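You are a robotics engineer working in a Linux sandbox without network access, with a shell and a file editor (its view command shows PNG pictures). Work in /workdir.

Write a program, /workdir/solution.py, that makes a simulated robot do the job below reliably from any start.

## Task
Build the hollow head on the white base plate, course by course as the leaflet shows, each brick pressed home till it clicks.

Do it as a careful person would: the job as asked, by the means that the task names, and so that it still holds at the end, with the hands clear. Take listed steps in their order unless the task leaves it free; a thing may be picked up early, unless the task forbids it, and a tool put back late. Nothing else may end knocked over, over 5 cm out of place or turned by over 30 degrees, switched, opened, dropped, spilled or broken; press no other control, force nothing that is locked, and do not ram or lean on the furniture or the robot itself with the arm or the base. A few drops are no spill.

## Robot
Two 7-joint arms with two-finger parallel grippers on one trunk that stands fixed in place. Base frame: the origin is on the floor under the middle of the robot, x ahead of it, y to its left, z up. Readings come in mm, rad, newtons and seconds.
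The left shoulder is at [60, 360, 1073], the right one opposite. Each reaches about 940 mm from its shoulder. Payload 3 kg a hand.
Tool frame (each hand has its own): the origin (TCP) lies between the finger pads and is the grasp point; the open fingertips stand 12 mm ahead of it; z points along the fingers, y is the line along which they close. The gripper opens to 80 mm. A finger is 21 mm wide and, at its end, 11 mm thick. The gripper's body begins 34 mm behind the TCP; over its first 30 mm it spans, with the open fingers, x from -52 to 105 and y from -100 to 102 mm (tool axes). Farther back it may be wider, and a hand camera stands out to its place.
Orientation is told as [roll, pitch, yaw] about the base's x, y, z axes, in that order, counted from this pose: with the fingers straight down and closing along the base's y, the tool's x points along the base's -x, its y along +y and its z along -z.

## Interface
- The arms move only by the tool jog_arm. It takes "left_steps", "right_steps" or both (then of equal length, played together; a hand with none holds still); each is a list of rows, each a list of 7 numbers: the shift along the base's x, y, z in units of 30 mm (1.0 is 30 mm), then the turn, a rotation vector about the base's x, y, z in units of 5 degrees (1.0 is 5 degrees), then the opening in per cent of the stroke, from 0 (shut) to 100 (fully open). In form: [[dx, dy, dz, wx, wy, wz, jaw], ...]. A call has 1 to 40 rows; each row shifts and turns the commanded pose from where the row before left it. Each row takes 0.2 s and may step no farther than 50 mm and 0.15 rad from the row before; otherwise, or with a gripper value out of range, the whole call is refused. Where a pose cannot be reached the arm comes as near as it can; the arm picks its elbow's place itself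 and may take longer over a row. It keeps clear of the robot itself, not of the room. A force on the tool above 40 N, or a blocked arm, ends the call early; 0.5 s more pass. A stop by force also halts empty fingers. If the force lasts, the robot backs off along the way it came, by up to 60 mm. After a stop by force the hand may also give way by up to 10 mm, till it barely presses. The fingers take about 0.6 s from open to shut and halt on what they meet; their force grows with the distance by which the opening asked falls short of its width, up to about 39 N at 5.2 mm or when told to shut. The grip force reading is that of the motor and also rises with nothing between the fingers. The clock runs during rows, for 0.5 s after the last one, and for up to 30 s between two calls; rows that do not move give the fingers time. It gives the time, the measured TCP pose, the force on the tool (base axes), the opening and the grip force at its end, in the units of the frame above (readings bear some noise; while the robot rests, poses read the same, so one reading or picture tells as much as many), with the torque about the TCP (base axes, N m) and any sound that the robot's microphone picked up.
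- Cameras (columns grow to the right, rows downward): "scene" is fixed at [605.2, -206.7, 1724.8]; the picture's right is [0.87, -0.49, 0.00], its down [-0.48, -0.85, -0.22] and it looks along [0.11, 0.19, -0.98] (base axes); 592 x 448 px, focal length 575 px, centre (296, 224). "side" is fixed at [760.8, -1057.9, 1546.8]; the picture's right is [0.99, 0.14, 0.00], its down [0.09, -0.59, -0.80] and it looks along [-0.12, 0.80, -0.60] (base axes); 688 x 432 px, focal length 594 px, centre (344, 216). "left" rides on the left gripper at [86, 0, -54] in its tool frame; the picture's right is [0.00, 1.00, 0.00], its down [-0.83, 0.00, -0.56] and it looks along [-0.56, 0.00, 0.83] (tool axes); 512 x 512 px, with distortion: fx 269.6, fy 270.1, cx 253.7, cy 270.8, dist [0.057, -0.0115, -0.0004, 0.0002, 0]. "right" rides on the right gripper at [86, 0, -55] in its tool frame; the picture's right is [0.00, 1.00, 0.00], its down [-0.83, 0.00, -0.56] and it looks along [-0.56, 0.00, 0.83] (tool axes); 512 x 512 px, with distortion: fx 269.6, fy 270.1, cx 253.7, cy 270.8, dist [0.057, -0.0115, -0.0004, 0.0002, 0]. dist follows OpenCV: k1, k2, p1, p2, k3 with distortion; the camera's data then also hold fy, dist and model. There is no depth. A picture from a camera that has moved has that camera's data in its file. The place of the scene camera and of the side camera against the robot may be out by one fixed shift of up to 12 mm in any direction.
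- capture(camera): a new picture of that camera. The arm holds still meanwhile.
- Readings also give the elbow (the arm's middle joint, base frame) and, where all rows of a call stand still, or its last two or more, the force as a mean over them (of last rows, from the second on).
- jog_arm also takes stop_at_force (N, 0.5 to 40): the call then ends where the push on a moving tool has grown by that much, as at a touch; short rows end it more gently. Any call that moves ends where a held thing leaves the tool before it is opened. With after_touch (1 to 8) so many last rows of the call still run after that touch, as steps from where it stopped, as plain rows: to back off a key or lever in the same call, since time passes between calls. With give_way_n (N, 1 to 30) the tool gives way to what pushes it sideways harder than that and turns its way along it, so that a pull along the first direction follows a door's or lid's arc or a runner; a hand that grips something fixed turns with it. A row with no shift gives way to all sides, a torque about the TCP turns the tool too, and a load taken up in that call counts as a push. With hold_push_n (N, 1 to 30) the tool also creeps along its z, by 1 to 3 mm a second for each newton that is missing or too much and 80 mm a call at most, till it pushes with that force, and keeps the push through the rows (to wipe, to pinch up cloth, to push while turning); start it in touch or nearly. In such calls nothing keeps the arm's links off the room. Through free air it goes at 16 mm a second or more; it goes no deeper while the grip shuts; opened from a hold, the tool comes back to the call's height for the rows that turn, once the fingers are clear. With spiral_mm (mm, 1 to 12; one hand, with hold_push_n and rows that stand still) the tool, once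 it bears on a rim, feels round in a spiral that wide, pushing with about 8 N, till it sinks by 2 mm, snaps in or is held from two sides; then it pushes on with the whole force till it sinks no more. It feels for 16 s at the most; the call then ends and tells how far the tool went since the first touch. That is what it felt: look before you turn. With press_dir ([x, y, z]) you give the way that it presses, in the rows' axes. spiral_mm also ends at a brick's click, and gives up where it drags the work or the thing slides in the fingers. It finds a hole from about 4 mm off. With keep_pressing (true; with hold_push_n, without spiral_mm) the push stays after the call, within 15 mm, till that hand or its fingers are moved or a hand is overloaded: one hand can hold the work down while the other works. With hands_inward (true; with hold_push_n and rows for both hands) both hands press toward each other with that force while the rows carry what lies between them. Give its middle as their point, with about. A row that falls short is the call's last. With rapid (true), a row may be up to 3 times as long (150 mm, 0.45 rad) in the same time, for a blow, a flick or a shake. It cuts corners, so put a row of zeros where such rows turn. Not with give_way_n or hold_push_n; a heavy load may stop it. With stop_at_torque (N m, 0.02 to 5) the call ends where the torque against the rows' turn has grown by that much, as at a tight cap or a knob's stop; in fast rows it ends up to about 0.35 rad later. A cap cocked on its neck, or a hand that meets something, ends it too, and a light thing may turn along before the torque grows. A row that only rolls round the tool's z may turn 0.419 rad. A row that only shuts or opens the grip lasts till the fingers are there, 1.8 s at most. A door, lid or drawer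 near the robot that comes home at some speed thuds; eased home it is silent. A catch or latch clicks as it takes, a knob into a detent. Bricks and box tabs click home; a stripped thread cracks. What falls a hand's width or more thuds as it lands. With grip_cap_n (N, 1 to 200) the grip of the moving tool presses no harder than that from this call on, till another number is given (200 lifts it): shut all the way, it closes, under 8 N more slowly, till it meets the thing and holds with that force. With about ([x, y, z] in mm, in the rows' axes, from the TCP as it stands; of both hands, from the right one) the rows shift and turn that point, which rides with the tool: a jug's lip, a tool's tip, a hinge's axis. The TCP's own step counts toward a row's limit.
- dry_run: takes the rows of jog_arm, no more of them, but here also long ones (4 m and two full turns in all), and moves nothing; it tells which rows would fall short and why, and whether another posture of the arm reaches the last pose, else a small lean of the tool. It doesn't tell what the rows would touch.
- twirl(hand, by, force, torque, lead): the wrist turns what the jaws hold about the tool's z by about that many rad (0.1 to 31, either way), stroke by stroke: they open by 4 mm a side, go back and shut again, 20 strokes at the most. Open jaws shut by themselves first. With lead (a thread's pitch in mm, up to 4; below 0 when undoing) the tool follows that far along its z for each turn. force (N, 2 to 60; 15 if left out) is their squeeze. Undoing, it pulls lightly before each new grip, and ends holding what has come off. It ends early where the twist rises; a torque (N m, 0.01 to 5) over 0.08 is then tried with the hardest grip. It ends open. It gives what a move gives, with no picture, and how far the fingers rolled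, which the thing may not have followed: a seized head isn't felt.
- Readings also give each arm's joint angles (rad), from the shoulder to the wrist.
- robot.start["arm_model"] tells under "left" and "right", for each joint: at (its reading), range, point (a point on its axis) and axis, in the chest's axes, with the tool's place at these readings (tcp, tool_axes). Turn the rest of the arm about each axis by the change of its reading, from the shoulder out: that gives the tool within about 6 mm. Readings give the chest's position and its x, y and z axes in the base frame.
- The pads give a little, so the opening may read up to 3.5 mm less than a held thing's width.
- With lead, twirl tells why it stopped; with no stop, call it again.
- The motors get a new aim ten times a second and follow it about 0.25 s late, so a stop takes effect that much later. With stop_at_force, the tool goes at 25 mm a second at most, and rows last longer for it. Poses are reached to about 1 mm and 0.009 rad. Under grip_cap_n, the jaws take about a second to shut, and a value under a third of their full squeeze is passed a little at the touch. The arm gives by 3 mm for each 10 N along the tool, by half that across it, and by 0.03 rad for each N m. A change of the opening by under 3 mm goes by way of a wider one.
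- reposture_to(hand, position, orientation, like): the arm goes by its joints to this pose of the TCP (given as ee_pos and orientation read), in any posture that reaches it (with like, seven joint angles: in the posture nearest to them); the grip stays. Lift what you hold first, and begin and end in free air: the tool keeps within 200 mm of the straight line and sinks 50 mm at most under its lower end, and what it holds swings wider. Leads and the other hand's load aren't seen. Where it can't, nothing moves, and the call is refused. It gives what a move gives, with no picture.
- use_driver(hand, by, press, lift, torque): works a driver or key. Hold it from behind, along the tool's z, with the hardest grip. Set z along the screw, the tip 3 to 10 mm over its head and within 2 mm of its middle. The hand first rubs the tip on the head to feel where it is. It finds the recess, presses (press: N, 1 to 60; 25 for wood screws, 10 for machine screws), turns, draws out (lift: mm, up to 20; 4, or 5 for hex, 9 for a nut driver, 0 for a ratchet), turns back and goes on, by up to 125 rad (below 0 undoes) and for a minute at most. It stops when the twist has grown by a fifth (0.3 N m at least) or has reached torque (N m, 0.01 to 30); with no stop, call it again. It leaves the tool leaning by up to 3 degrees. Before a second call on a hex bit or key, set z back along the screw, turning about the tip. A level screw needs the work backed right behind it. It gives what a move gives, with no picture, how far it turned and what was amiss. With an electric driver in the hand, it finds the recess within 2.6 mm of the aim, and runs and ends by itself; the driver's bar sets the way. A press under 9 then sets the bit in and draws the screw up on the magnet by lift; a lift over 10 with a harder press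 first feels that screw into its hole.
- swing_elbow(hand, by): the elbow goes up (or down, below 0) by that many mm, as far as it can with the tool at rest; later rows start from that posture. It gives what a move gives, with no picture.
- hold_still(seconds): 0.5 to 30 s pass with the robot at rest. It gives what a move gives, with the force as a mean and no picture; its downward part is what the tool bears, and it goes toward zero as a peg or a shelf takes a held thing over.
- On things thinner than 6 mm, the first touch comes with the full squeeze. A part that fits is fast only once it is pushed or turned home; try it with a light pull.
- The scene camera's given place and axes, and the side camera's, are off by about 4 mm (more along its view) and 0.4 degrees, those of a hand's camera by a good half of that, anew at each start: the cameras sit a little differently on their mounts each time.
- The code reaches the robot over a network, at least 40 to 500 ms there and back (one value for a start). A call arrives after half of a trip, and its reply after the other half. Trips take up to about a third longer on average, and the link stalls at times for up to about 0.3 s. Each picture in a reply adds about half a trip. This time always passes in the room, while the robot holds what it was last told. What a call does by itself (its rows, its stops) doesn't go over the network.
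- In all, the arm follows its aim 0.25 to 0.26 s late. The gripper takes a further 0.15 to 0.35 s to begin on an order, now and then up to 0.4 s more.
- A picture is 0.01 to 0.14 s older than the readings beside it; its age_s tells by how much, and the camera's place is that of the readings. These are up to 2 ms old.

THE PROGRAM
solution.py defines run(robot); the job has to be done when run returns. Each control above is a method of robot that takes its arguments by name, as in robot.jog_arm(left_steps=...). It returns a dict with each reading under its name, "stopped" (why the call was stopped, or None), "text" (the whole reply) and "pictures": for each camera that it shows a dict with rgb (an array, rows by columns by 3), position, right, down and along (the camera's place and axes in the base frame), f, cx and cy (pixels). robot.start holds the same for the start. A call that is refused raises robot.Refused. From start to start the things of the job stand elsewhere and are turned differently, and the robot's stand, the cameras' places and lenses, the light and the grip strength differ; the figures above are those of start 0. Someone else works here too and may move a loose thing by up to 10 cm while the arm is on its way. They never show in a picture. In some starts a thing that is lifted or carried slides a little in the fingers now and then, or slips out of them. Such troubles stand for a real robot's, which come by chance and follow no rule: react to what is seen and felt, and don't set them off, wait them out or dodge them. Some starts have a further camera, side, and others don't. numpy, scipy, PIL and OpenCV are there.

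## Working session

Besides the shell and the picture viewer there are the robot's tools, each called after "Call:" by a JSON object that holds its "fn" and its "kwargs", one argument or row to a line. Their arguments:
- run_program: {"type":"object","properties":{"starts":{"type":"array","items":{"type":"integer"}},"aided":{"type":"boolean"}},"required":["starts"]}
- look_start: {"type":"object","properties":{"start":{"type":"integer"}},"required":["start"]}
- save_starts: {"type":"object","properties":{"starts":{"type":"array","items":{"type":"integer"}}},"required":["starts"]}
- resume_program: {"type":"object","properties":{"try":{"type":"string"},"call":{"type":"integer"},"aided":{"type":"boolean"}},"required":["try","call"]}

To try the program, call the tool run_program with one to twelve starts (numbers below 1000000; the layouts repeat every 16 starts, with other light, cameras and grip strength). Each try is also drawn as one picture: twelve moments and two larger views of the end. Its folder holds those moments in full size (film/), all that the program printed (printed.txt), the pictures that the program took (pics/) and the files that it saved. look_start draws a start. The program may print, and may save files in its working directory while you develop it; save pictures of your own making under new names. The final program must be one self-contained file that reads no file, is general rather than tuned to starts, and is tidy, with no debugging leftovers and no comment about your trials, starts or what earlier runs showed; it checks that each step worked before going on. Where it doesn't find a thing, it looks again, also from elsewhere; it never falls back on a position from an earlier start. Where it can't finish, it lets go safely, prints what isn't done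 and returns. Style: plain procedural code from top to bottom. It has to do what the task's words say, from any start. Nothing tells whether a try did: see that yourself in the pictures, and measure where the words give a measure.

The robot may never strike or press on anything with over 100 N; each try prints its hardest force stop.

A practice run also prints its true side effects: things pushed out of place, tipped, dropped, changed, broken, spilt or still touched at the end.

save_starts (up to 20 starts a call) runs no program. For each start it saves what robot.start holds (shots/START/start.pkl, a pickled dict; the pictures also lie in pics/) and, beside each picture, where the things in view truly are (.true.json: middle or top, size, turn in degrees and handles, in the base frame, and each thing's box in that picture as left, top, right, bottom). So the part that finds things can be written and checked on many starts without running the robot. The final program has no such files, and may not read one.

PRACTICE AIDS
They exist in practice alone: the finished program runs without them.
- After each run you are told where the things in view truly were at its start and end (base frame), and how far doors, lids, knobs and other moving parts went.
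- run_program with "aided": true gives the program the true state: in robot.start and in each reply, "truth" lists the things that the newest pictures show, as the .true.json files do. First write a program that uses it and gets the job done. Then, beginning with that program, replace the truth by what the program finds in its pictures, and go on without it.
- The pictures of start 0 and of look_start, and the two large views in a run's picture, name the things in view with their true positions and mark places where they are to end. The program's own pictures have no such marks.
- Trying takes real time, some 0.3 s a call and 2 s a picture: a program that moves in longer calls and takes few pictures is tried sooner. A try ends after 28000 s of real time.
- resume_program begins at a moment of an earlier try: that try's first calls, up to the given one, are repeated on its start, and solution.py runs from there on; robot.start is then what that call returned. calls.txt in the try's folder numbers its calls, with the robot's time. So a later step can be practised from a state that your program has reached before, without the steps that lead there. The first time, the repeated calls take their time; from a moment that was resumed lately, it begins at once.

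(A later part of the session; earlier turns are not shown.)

View /workdir/view/leaf_2.png

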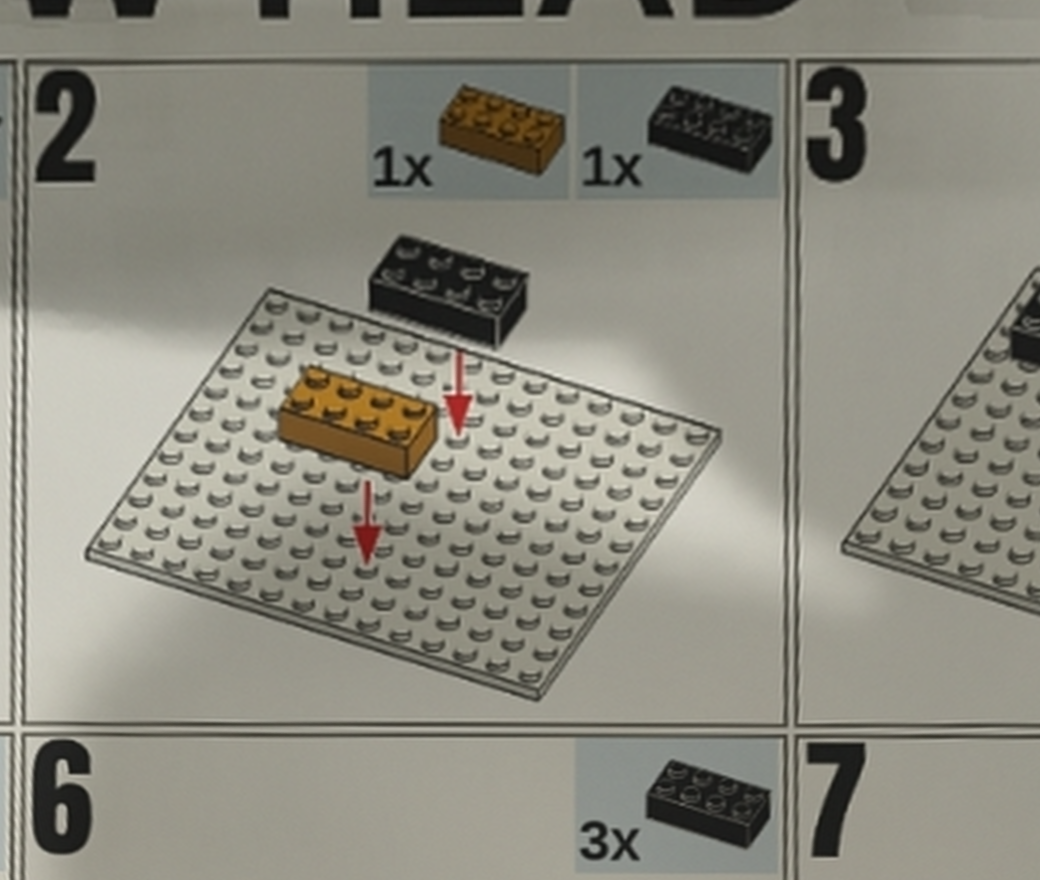

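View /workdir/view/leaf_12.png

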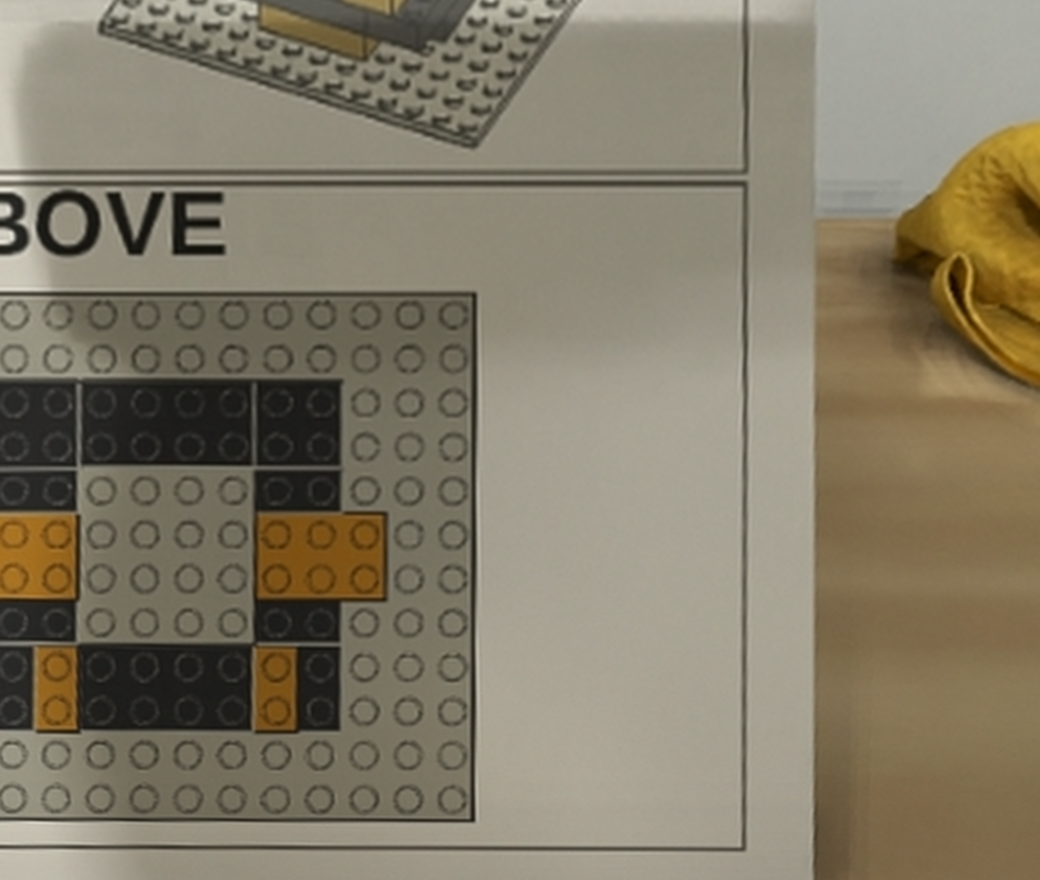

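View /workdir/view/leaf_3.png

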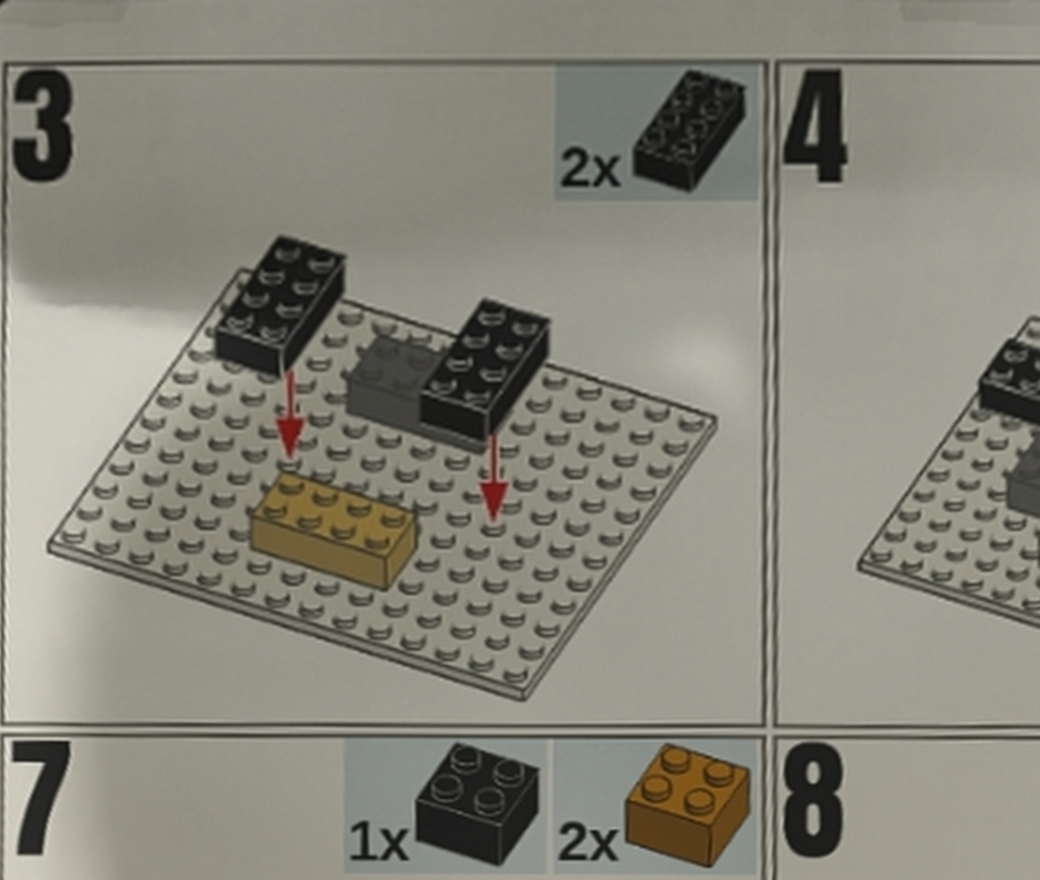

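View /workdir/view/leaf_4.png

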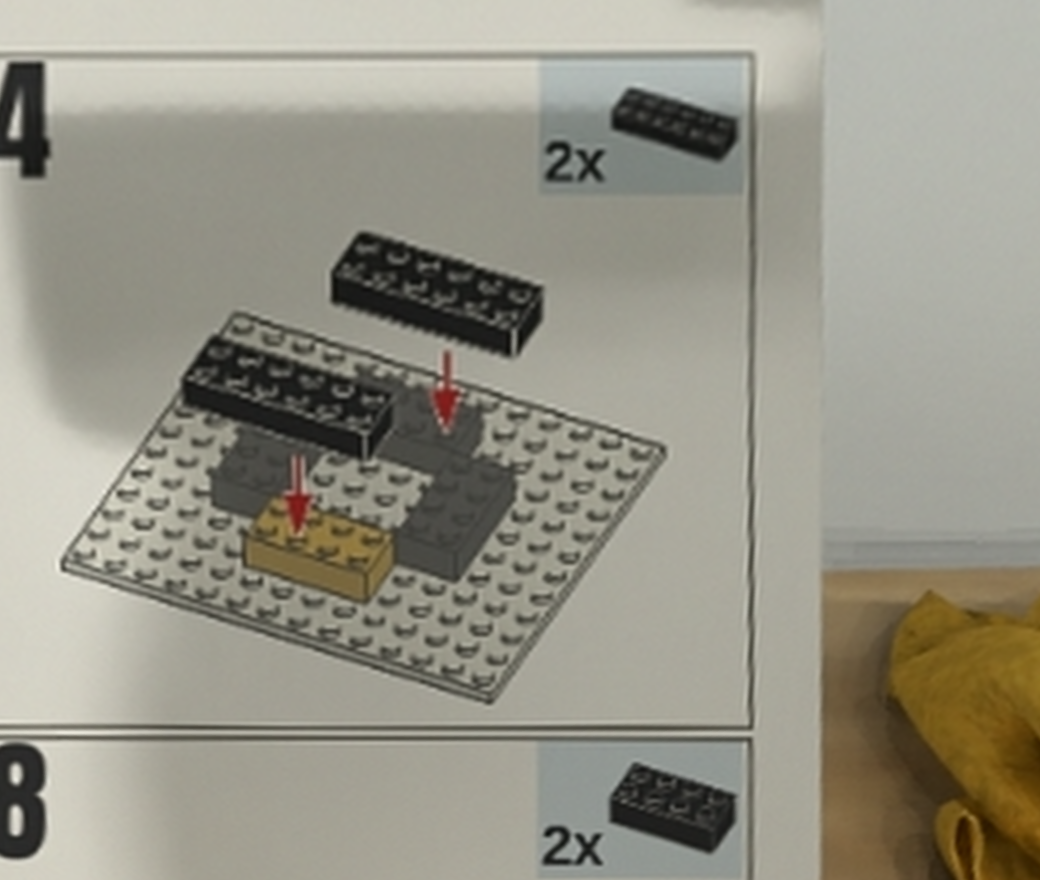

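View /workdir/view/leaf_5.png

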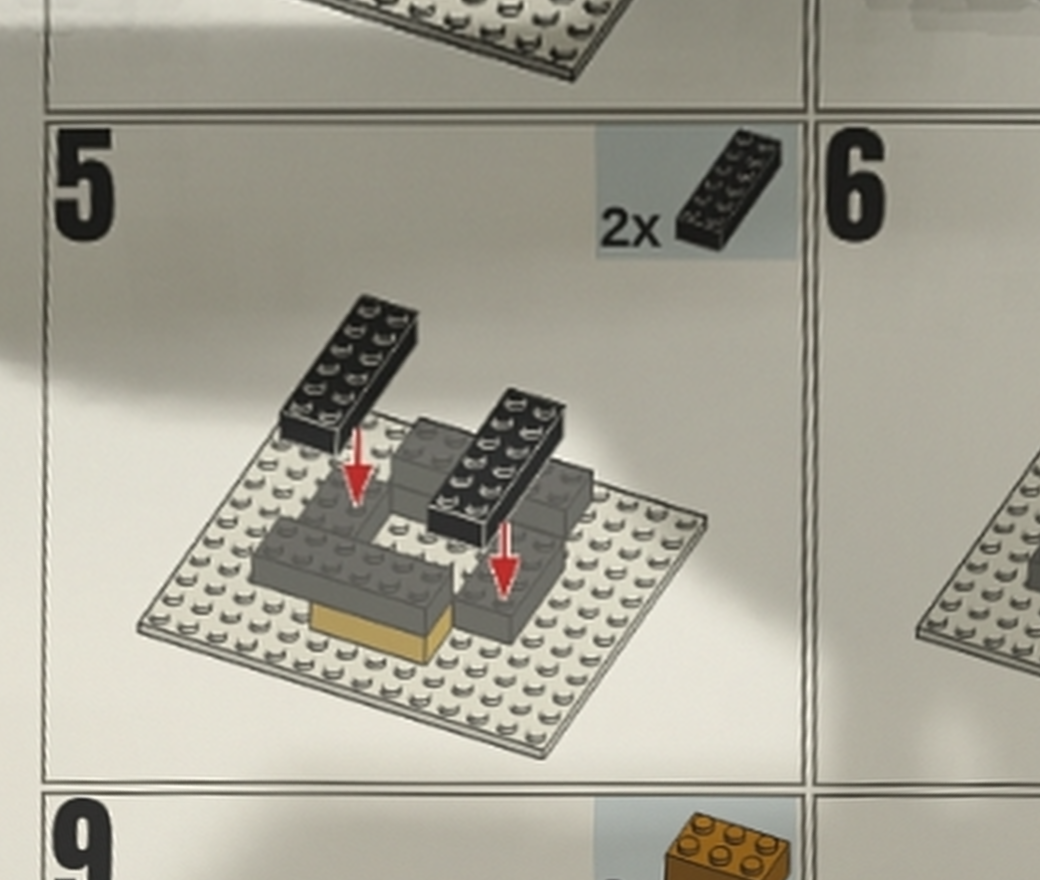

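View /workdir/view/leaf_6.png

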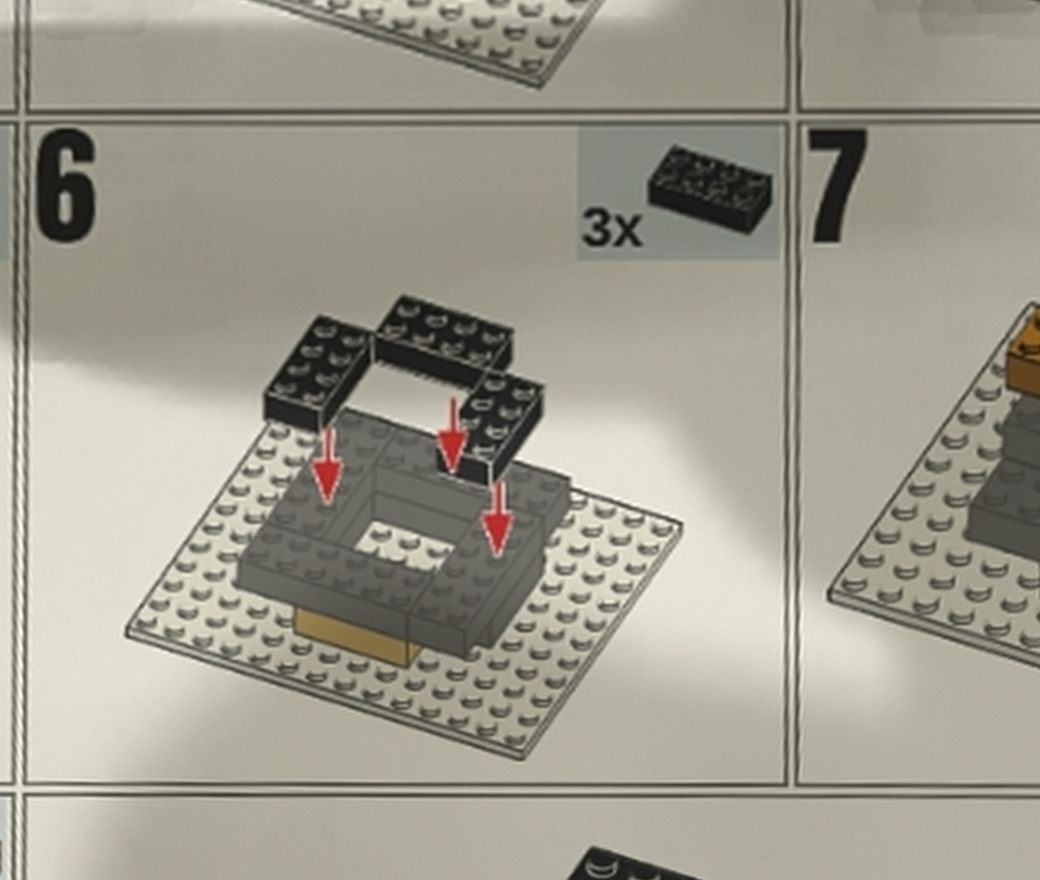

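View /workdir/view/leaf_7.png

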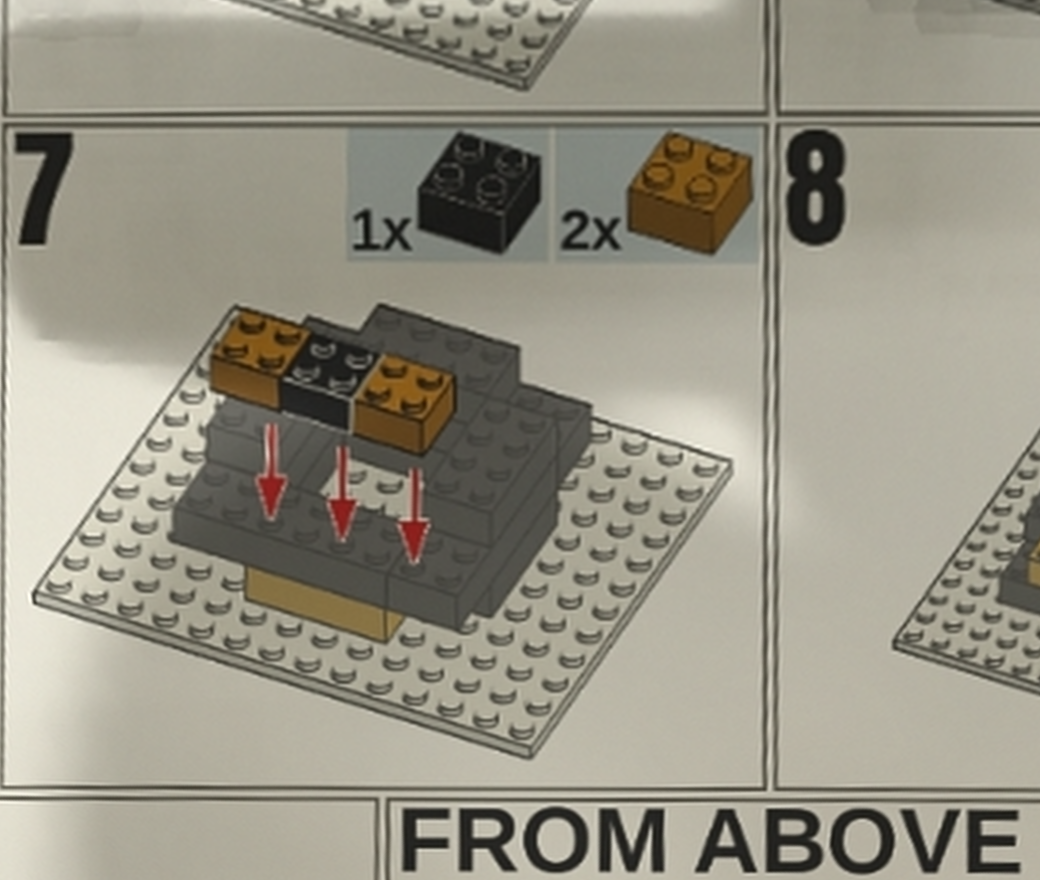

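View /workdir/view/leaf_8.png

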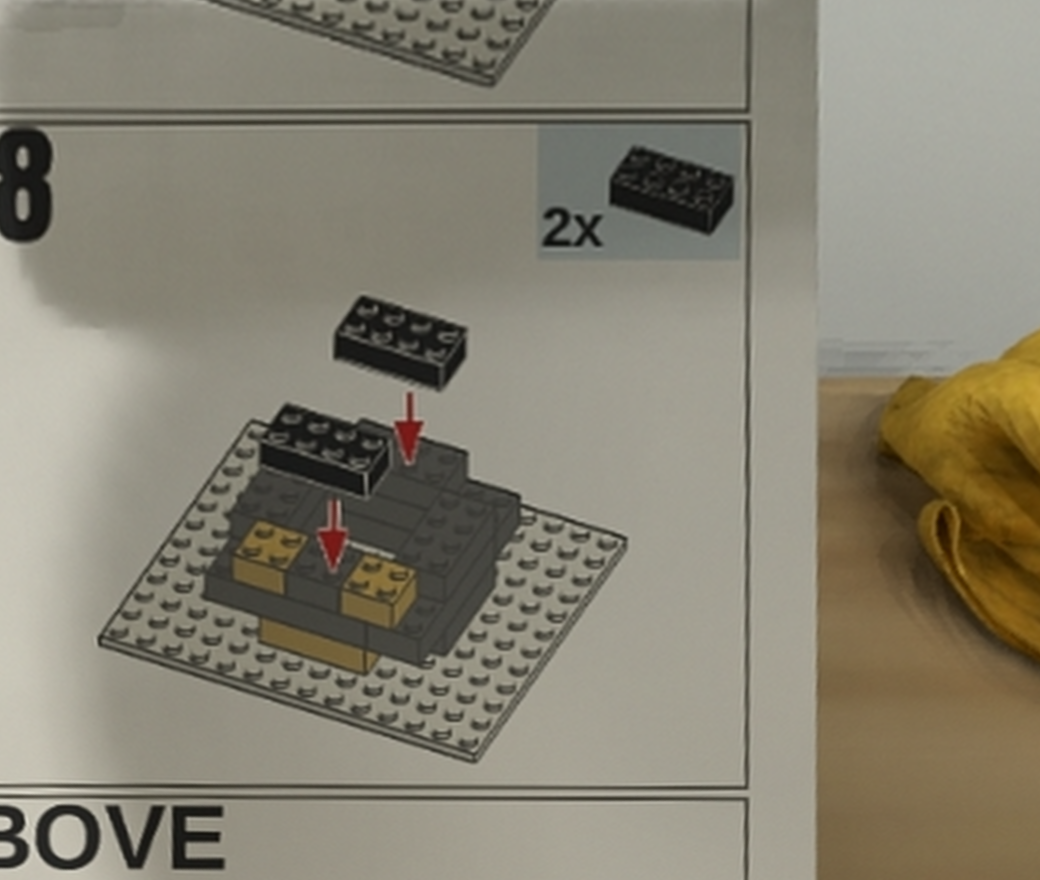

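View /workdir/view/leaf_9.png

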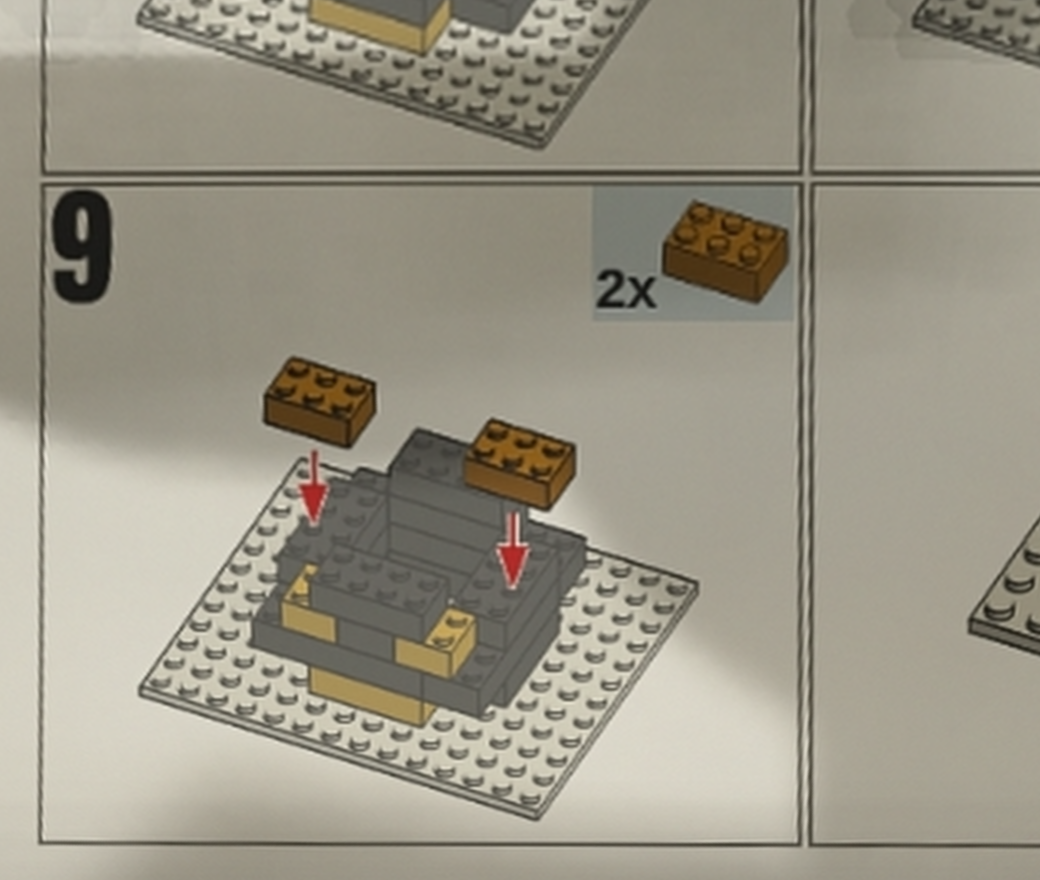

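View /workdir/view/leaf_10.png

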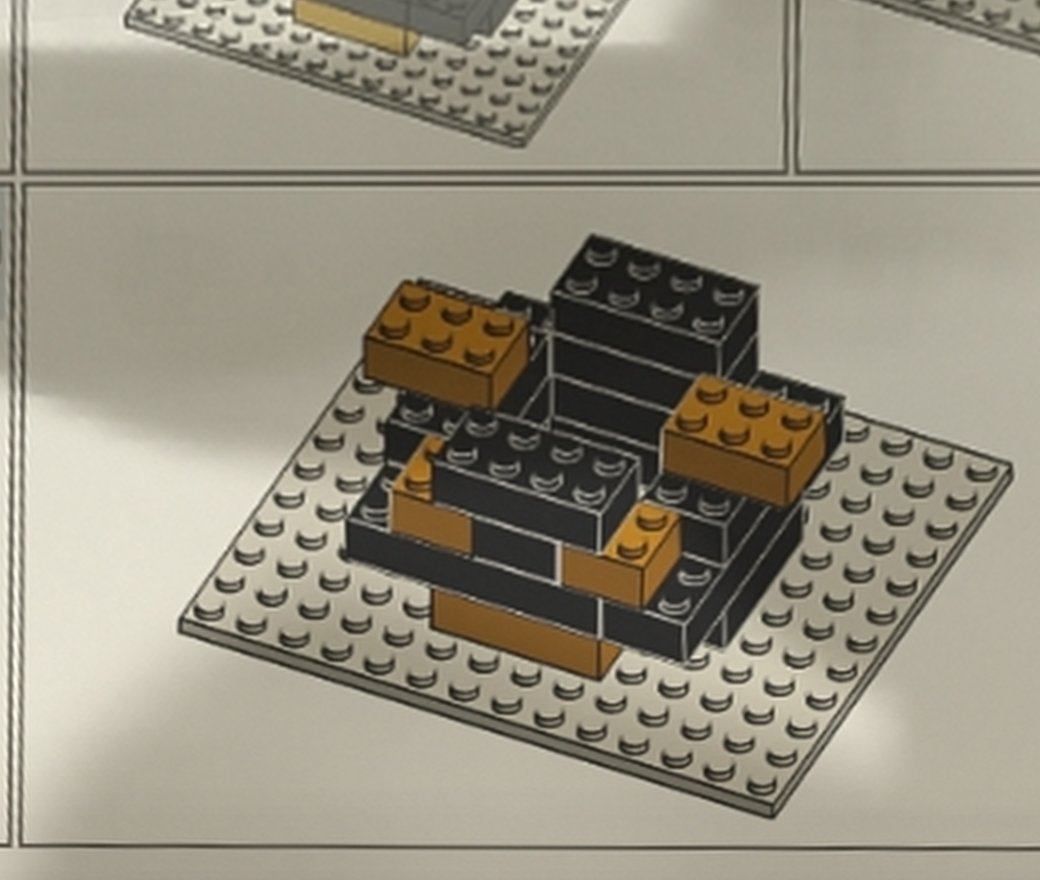

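```bash
cd /workdir; cat > dev/truth.py <<'EOF'
import json,glob,pickle,numpy as np
def things(s):
    T={}
    for f in glob.glob(f'/workdir/shots/{s}/pics/*.true.json'):
        for t in json.load(open(f))['things']:
            T[(t['name'],tuple(t['centre']))]=t
    return list(T.values())
if __name__=='__main__':
    import cv2
    for s in range(16):
        T=things(s)
        SL=np.array([60,360]);SR=np.array([60,-360])
        d=lambda t:(np.linalg.norm(t['centre'][:2]-SL),np.linalg.norm(t['centre'][:2]-SR))
        pl=[t for t in T if 'plate' in t['name']][0]
        B=[t for t in T if 'brick' in t['name']]
        def outline(t):
            a=np.radians(t['yaw']);R=np.array([[np.cos(a),-np.sin(a)],[np.sin(a),np.cos(a)]])
            u=np.linspace(-.5,.5,30);o=np.ones(30)*.5
            P=np.vstack([np.c_[u,o],np.c_[u,-o],np.c_[o,u],np.c_[-o,u]])*t['size'][:2]
            return P@R.T+t['centre'][:2]
        gap=lambda a,b:np.linalg.norm(outline(a)[:,None]-outline(b)[None],axis=2).min()
        print(s,'plate',np.round(d(pl)),'far',sorted(int(min(d(t))) for t in B)[-3:],'near',sorted(int(min(d(t))) for t in B)[0],'gaps',sorted(int(gap(a,b)) for i,a in enumerate(B) for b in B[:i])[:3],'to plate',sorted(int(gap(a,pl)) for a in B)[:2])
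EOF
python3 dev/truth.py
cat > solution.py <<'EOF'
import numpy as np, pickle
from scipy.spatial.transform import Rotation as Rot
R0=np.diag([-1.,1,-1])
def pose(r,h):
    return np.array(r[h+'_ee_pos'],float), Rot.from_euler('xyz',r[h+'_orientation']).as_matrix()@R0
def down(yaw,pitch=0): return Rot.from_euler('xyz',[0,pitch,yaw],degrees=True).as_matrix()@R0
def run(robot):
    cmd={h:pose(robot.start,h) for h in ('left','right')}
    log=[]
    def move(h,p,R,jaw=100,still=2,**kw):
        p=np.array(p,float)
        p0,Ra=cmd[h]
        w=Rot.from_matrix(R@Ra.T).as_rotvec(); d=p-p0
        n=int(max(np.linalg.norm(d)/35,np.linalg.norm(w)/0.12))+1
        rows=[list(d/n/30)+list(np.degrees(w)/n/5)+[jaw]]*n+[[0]*6+[jaw]]*still
        r=robot.jog_arm(**{h+'_steps':[[float(x) for x in q] for q in rows]},**kw)
        cmd[h]=(p,R)
        q,Q=pose(r,h)
        print(h,p.round(2),'err',(q-p).round(2),(1000*Rot.from_matrix(Q@R.T).as_rotvec()).round(1),r['stopped'],r['t'],r[h+'_opening'],r[h+'_grip_force'],r.get(h+'_mean force'))
        log.append(r)
        return r
    def cap(h):
        r=robot.capture(camera=h); log.append(r); return r
    move('left',[350.,480,1100],R0)
    P=np.array([552,-12,745.])
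    move('right',P+[0,0,200],R0); r=cap('right'); print({k:v for k,v in r.items() if k not in('pictures','truth')})
    for yaw,h,back in [(0,100,0),(0,40,0),(0,15,0),(60,40,10),(120,40,10),(-60,40,10),(-120,40,10),(-60,80,-40),(0,80,-40)]:
        R=down(yaw)
        move('right',P+[0,0,h]+R[:,0]*back,R); cap('right')
    p=P+[0,0,30]
    move('right',p,R0)
    for i in range(2): move('right',p,R0)
    for ax in range(3):
        for d in [.2,.2,.2,.2,.2,-.2,-.2,-.2,-.2,-.2,1,1,-1,-1]:
            p=p+np.eye(3)[ax]*d
            move('right',p,R0,still=1)
    for d in [.1,.2,.3,.4,.3,.2,.1,0,1,0]:
        move('right',p,down(d),still=1)
    b=np.array([665,-121,740.]);R=down(16)
    move('right',b+[0,0,100],R,jaw=40);cap('right')
    move('right',b+[0,0,40],R,jaw=40);cap('right')
    move('right',b+[0,0,15],R,jaw=40);cap('right')
    move('right',b+[0,0,15],R,jaw=0,still=6);cap('right')
    move('right',b+[0,0,50],R,jaw=0);cap('right')
    move('right',P+[0,0,40],down(1),jaw=0);cap('right')
    move('right',P+[0,0,18],down(1),jaw=0);cap('right')
    pickle.dump(log,open('log.pkl','wb'))
EOF
```

```text
0 plate [738. 633.] far [743, 756, 809] near 436 gaps [24, 25, 33] to plate [36, 46]
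1 plate [680. 659.] far [751, 752, 805] near 522 gaps [30, 36, 36] to plate [25, 30]
2 plate [664. 775.] far [820, 858, 858] near 360 gaps [31, 31, 42] to plate [26, 26]
3 plate [609. 593.] far [698, 762, 820] near 275 gaps [21, 29, 35] to plate [30, 42]
4 plate [520. 647.] far [666, 723, 731] near 326 gaps [27, 35, 36] to plate [14, 20]
5 plate [616. 561.] far [689, 773, 796] near 374 gaps [23, 26, 31] to plate [36, 53]
6 plate [617. 603.] far [678, 705, 788] near 370 gaps [22, 28, 30] to plate [45, 55]
7 plate [610. 610.] far [698, 709, 709] near 319 gaps [22, 27, 35] to plate [22, 32]
8 plate [730. 663.] far [750, 765, 777] near 474 gaps [16, 17, 23] to plate [27, 57]
9 plate [643. 772.] far [770, 802, 825] near 427 gaps [25, 30, 31] to plate [16, 27]
10 plate [693. 598.] far [701, 773, 792] near 385 gaps [23, 29, 29] to plate [39, 45]
11 plate [636. 667.] far [663, 745, 759] near 311 gaps [22, 24, 32] to plate [44, 62]
12 plate [623. 675.] far [748, 773, 797] near 390 gaps [15, 20, 33] to plate [22, 47]
13 plate [738. 278.] far [482, 540, 542] near 298 gaps [25, 28, 31] to plate [62, 63]
14 plate [640. 596.] far [720, 725, 776] near 342 gaps [16, 25, 25] to plate [29, 36]
15 plate [580. 676.] far [765, 789, 872] near 396 gaps [24, 27, 34] to plate [27, 32]
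```

Call:
{"fn": "run_program", "kwargs": {
  "starts": [6],
  "aided": true
}}

```text
start 6: the program ran to its end; ended at 99 s after 90 calls; force stops 0; side effects: brickhead is still touched; picture: runs/004_start6/film.png
truly, at the start (base frame, mm): white base plate middle [552.0, -12.0, 742.0], turned 1.0 degrees; black two-by-four brick middle [647.0, -246.0, 746.0], turned 56.0 degrees; yellow two-by-four brick middle [385.0, 182.0, 746.0], turned 166.0 degrees; black two-by-four brick middle [745.0, -191.0, 746.0], turned -1.0 degrees; black two-by-four brick middle [837.0, -224.0, 746.0], turned -129.0 degrees; black two-by-six brick middle [511.0, 155.0, 746.0], turned -119.0 degrees; black two-by-six brick middle [619.0, -182.0, 746.0], turned -47.0 degrees; black two-by-six brick middle [445.0, 158.0, 746.0], turned 33.0 degrees; black two-by-six brick middle [517.0, -171.0, 746.0], turned -44.0 degrees; black two-by-four brick middle [665.0, -121.0, 746.0], turned 16.0 degrees; black two-by-four brick middle [403.0, 3.0, 746.0], turned 112.0 degrees; black two-by-four brick middle [424.0, -62.0, 746.0], turned -20.0 degrees; yellow two-by-two brick middle [372.0, -29.0, 746.0], turned -41.0 degrees; black two-by-two brick middle [316.0, 36.0, 746.0], turned 154.0 degrees; yellow two-by-two brick middle [664.0, -50.0, 746.0], turned -11.0 degrees; black two-by-four brick middle [380.0, 68.0, 746.0], turned -49.0 degrees
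truly, at the end (base frame, mm): white base plate middle [552.0, -12.0, 742.0], turned 1.0 degrees; black two-by-four brick middle [647.0, -246.0, 746.0], turned 56.0 degrees; yellow two-by-four brick middle [385.0, 182.0, 746.0], turned 166.0 degrees; black two-by-four brick middle [745.0, -191.0, 746.0], turned -1.0 degrees; black two-by-four brick middle [837.0, -224.0, 746.0], turned -129.0 degrees; black two-by-six brick middle [511.0, 155.0, 746.0], turned -119.0 degrees; black two-by-six brick middle [619.0, -182.0, 746.0], turned -47.0 degrees; black two-by-six brick middle [445.0, 158.0, 746.0], turned 33.0 degrees; black two-by-six brick middle [517.0, -171.0, 746.0], turned -44.0 degrees; black two-by-four brick middle [553.0, -15.0, 754.0], turned 1.0 degrees; black two-by-four brick middle [403.0, 3.0, 746.0], turned 112.0 degrees; black two-by-four brick middle [424.0, -62.0, 746.0], turned -20.0 degrees; yellow two-by-two brick middle [372.0, -29.0, 746.0], turned -41.0 degrees; black two-by-two brick middle [316.0, 36.0, 746.0], turned 154.0 degrees; yellow two-by-two brick middle [664.0, -50.0, 746.0], turned -11.0 degrees; black two-by-four brick middle [380.0, 68.0, 746.0], turned -49.0 degrees
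0.] None 65.6 80.0 0.0 None
right [552.  -12.  775.8] err [-0.8 -1.8 -0.4] [-2.  4.  0.] None 66.6 80.0 0.2 None
right [552. -12. 776.] err [-0.9 -1.9 -0.7] [-3.  4.  0.] None 67.5 80.0 0.1 None
right [552.  -12.  775.8] err [-0.9 -1.9 -0.4] [-2.  4.  0.] None 68.5 80.0 0.0 None
right [552.  -12.  775.6] err [-0.9 -1.9 -0.2] [-2.  4.  0.] None 69.5 80.0 0.1 None
right [552.  -12.  775.4] err [-0.9 -1.9 -0. ] [-2.  4.  0.] None 70.5 80.0 0.0 None
right [552.  -12.  775.2] err [-0.9 -1.9  0.2] [-2.  4.  0.] None 71.5 80.0 0.1 None
right [552. -12. 775.] err [-0.8 -1.9  0.4] [-3.  4.  0.] None 72.5 80.0 0.1 None
right [552. -12. 776.] err [-0.9 -1.9 -0.6] [-2.  4.  0.] None 73.5 80.0 0.1 None
right [552. -12. 777.] err [-1.  -2.  -0.4] [-3.  4.  0.] None 74.4 80.0 0.2 None
right [552. -12. 776.] err [-0.8 -2.  -0.3] [-2.  4.  0.] None 75.4 80.0 0.0 None
right [552. -12. 775.] err [-0.9 -2.2 -0.2] [-2.  4.  0.] None 76.4 80.0 0.2 None
right [552. -12. 775.] err [-1.  -2.2 -0.1] [-2.   4.  -1.7] None 77.4 80.0 0.0 None
right [552. -12. 775.] err [ 0.  -2.8 -0.3] [-2.   4.  -3.5] None 78.3 80.0 0.0 None
right [552. -12. 775.] err [-1.  -2.1 -0.4] [-2.   4.  -5.2] None 79.3 80.0 0.0 None
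right [552. -12. 775.] err [-1.  -2.1 -0.3] [-2.  4.  1.] None 80.3 80.0 0.0 None
right [552. -12. 775.] err [-1.  -2.1 -0.3] [-2.   4.   2.8] None 81.3 80.0 0.1 None
right [552. -12. 775.] err [-1.  -2.1 -0.4] [-2.   4.   4.5] None 82.3 80.0 0.1 None
right [552. -12. 775.] err [-1.  -2.1 -0.3] [-2.   3.  -1.7] None 83.2 80.0 0.0 None
right [552. -12. 775.] err [-1.  -2.1 -0.4] [-2.  3.  0.] None 84.2 80.0 0.0 None
right [552. -12. 775.] err [-1.1 -2.2  0. ] [-4.   2.9 -3.4] None 85.2 80.0 0.1 None
right [552. -12. 775.] err [-1.4 -1.9  0.1] [-2.  2.  0.] None 86.2 80.0 0.0 None
right [ 665. -121.  840.] err [-1.8 -3.  -0.3] [ 0.6 -1.9 -0.3] None 88.2 32.6 0.0 [0.64, -0.21, 0.2]
right [ 665. -121.  780.] err [-1.  -3.1 -1.1] [ 0.6 -1.9 -1.3] None 89.7 32.6 0.0 [0.03, 0.08, -0.5]
right [ 665. -121.  755.] err [-1.1 -2.9  0. ] [ 0.6 -1.9 -1.3] None 91.0 32.6 0.1 [0.09, 0.12, -0.52]
right [ 665. -121.  755.] err [-1.1 -2.9  0.1] [ 0.6 -1.9 -1.3] None 93.5 14.7 36.9 [-0.03, -0.05, -0.15]
right [ 665. -121.  790.] err [-0.6 -1.5 -0.1] [ 0.6 -1.9 -1.3] None 95.0 14.7 36.5 [-0.26, -0.26, 0.13]
right [552. -12. 785.] err [ 0.  -2.8  0.4] [5.  2.1 3.5] None 97.1 14.7 37.5 [-0.25, 0.28, 0.25]
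right [552. -12. 763.] err [-1.  -2.9  0.1] [5.  2.1 3.5] None 98.4 14.7 36.6 [0.13, 0.14, -0.27]
```

```bash
cd /workdir; head -50 runs/004_start6/printed.txt | cut -c1-1800; python3 -c "
import pickle,cv2,numpy as np
L=pickle.load(open('runs/004_start6/log.pkl','rb'))
ims=[r['pictures']['right']['rgb'] for r in L if r.get('pictures')]
print(len(ims))
cv2.imwrite('view/a.png',np.vstack([np.hstack([ims[i] for i in g]) for g in [(0,1,2),(3,4,9)]])[...,::-1])
cv2.imwrite('view/b.png',np.vstack([np.hstack([ims[i] for i in g]) for g in [(10,11,12),(14,15,16)]])[...,::-1])
"
```

```text
left [ 350.  480. 1100.] err [-0.1 -0.3  1.1] [0. 0. 0.] None 3.2 79.9 0.0 [-0.25, 0.67, 0.42]
right [552. -12. 945.] err [ 1.3  0.  -0.6] [0. 0. 0.] None 5.8 80.0 0.0 [0.61, 0.77, -0.26]
{'stopped': None, 'text': 'taken', 'taken': ''}
right [552. -12. 845.] err [-1.9 -0.7  0. ] [0. 0. 0.] None 7.5 80.0 0.0 [0.0, -0.14, -0.48]
right [552. -12. 785.] err [-0.2  0.1  0. ] [0. 0. 0.] None 9.0 80.0 0.1 [0.18, -0.08, -0.42]
right [552. -12. 760.] err [-1.   0.2  0.5] [0. 0. 0.] None 10.3 80.0 0.1 [0.0, -0.3, -0.3]
right [547.   -20.66 785.  ] err [-0.8   0.06  0.4 ] [ 0.7 -2.7 -2.2] None 13.2 80.0 0.1 [-0.01, 0.11, 0.39]
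right [557.   -20.66 785.  ] err [-0.8  -0.14  0.3 ] [-1.   1.7  1.6] None 16.1 80.0 0.0 [-0.03, 0.07, 0.14]
right [547.    -3.34 785.  ] err [-1.3  -1.96  0.3 ] [ 2.7 -0.7 -1.8] None 22.6 80.0 0.0 [-0.13, -0.06, -0.12]
right [557.    -3.34 785.  ] err [-1.2  -1.06  0.5 ] [ 0.   0.  -1.6] None 25.5 80.0 0.1 [-0.55, -0.13, 0.31]
right [572.   -46.64 825.  ] err [-0.5  -1.56  0.6 ] [1.7 1.  0.2] None 28.4 80.0 0.0 [0.13, -0.32, -0.15]
right [592. -12. 825.] err [-1.  -1.8 -0.4] [-3.  4.  0.] None 31.4 80.0 0.0 [-0.52, 0.21, 0.16]
right [552. -12. 775.] err [-1.7 -1.8 -0.3] [-2.  2.  0.] None 32.9 80.0 0.1 [-0.38, -0.4, -0.48]
right [552. -12. 775.] err [-1.6 -1.8 -0.3] [-3.  4.  0.] None 34.0 80.0 0.0 [0.15, 0.08, -0.03]
right [552. -12. 775.] err [-1.6 -1.8 -0.3] [-3.  4.  0.] None 35.2 80.0 0.0 [-0.14, 0.15, -0.08]
right [552.2 -12.  775. ] err [-1.8 -1.8 -0.3] [-3.  4.  0.] None 36.2 80.0 0.1 None
right [552.4 -12.  775. ] err [-1.  -1.5 -0.1] [-3.  4.  0.] None 37.2 80.0 0.0 None
right [552.6 -12.  775. ] err [-1.2 -1.4  0. ] [-2.  4.  0.] None 38.2 80.0 0.2 None
right [552.8 -12.  775. ] err [-0.8 -2.   0. ] [-3.  4.  0.] None 39.1 80.0 0.0 None
right [553. -12. 775.] err [-1. -2.  0.] [-3.  4.  0.] None 40.1 80.0 0.0 None
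right [552.8 -12.  775. ] err [-0.8 -2.   0. ] [-2.  4.  0.] None 41.1 80.0 0.0 None
right [552.6 -12.  775. ] err [-1.  -2.8 -0.4] [-2.  4.  0.] None 42.1 80.0 0.1 None
right [552.4 -12.  775. ] err [-1.2 -1.3  0. ] [-3.  4.  0.] None 43.1 80.0 0.1 None
right [552.2 -12.  775. ] err [-1.  -1.4  0.1] [-2.  4.  0.] None 44.0 80.0 0.1 None
right [552. -12. 775.] err [-0.7 -1.4  0. ] [-2.  4.  0.] None 45.0 80.0 0.1 None
right [553. -12. 775.] err [-1.8 -1.4  0. ] [-2.  4.  0.] None 46.0 80.0 0.0 None
right [554. -12. 775.] err [-1.4 -2.   0. ] [-3.  4.  0.] None 47.0 80.0 0.1 None
right [553. -12. 775.] err [-0.5 -1.9  0. ] [-2.  4.  0.] None 48.0 80.0 0.0 None
right [552. -12. 775.] err [-0.8 -2.1  0.2] [-2.  4.  0.] None 48.9 80.0 0.1 None
right [552.  -11.8 775. ] err [-0.8 -2.4  0.2] [-3.  4.  0.] None 49.9 80.0 0.1 None
right [552.  -11.6 775. ] err [-0.2 -1.7 -0.1] [-3.  4.  0.] None 50.9 80.0 0.1 None
right [552.  -11.4 775. ] err [-0.2 -1.9 -0.1] [-2.  4.  0.] None 51.9 80.0 0.0 None
right [552.  -11.2 775. ] err [-0.2 -2.1 -0.1] [-2.  4.  0.] None 52.9 80.0 0.0 None
right [552. -11. 775.] err [-0.2 -2.3 -0.1] [-2.  4.  0.] None 53.8 80.0 0.0 None
right [552.  -11.2 775. ] err [-1.3 -1.8 -0.2] [-2.  4.  0.] None 54.8 80.0 0.1 None
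right [552.  -11.4 775. ] err [-1.3 -1.6 -0.2] [-2.  4.  0.] None 55.8 80.0 0.1 None
right [552.  -11.6 775. ] err [-0.3 -1.8  0.2] [-3.  4.  0.] None 56.8 80.0 0.0 None
right [552.  -11.8 775. ] err [-1.1 -2.4 -0.1] [-2.  4.  0.] None 57.8 80.0 0.0 None
right [552. -12. 775.] err [-1.  -2.3 -0.1] [-3.  4.  0.] None 58.7 80.0 0.0 None
right [552. -11. 775.] err [-0.4 -2.6  0.1] [-3.  4.  0.] None 59.7 80.0 0.1 None
right [552. -10. 775.] err [-1.4 -2.8  0.1] [-2.  4.  0.] None 60.7 80.0 0.0 None
right [552. -11. 775.] err [-1.4 -1.9  0. ] [-2.  4.  0.] None 61.7 80.0 0.1 None
right [552. -12. 775.] err [-1.1 -1.5  0. ] [-2.  4.  0.] None 62.6 80.0 0.0 None
right [552.  -12.  775.2] err [-1.1 -1.6 -0.3] [-3.  4.  0.] None 63.6 80.0 0.0 None
right [552.  -12.  775.4] err [-1.1 -1.6 -0.4] [-2.  4.  0.] None 64.6 80.0 0.1 None
right [552.  -12.  775.6] err [-1.1 -1.6 -0.6] [-2.  4.  0.] None 65.6 80.0 0.0 None
right [552.  -12.  775.8] err [-0.8 -1.8 -0.4] [-2.  4.  0.] None 66.6 80.0 0.2 None
right [552. -12. 776.] err [-0.9 -1.9 -0.7] [-3.  4.  0.] None 67.5 80.0 0.1 None
right [552.  -12.  775.8] err [-0.9 -1.9 -0.4] [-2.  4.  0.] None 68.5 80.0 0.0 None
right [552.  -12.  775.6] err [-0.9 -1.9 -0.2] [-2.  4.  0.] None 69.5 80.0 0.1 None
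17
```

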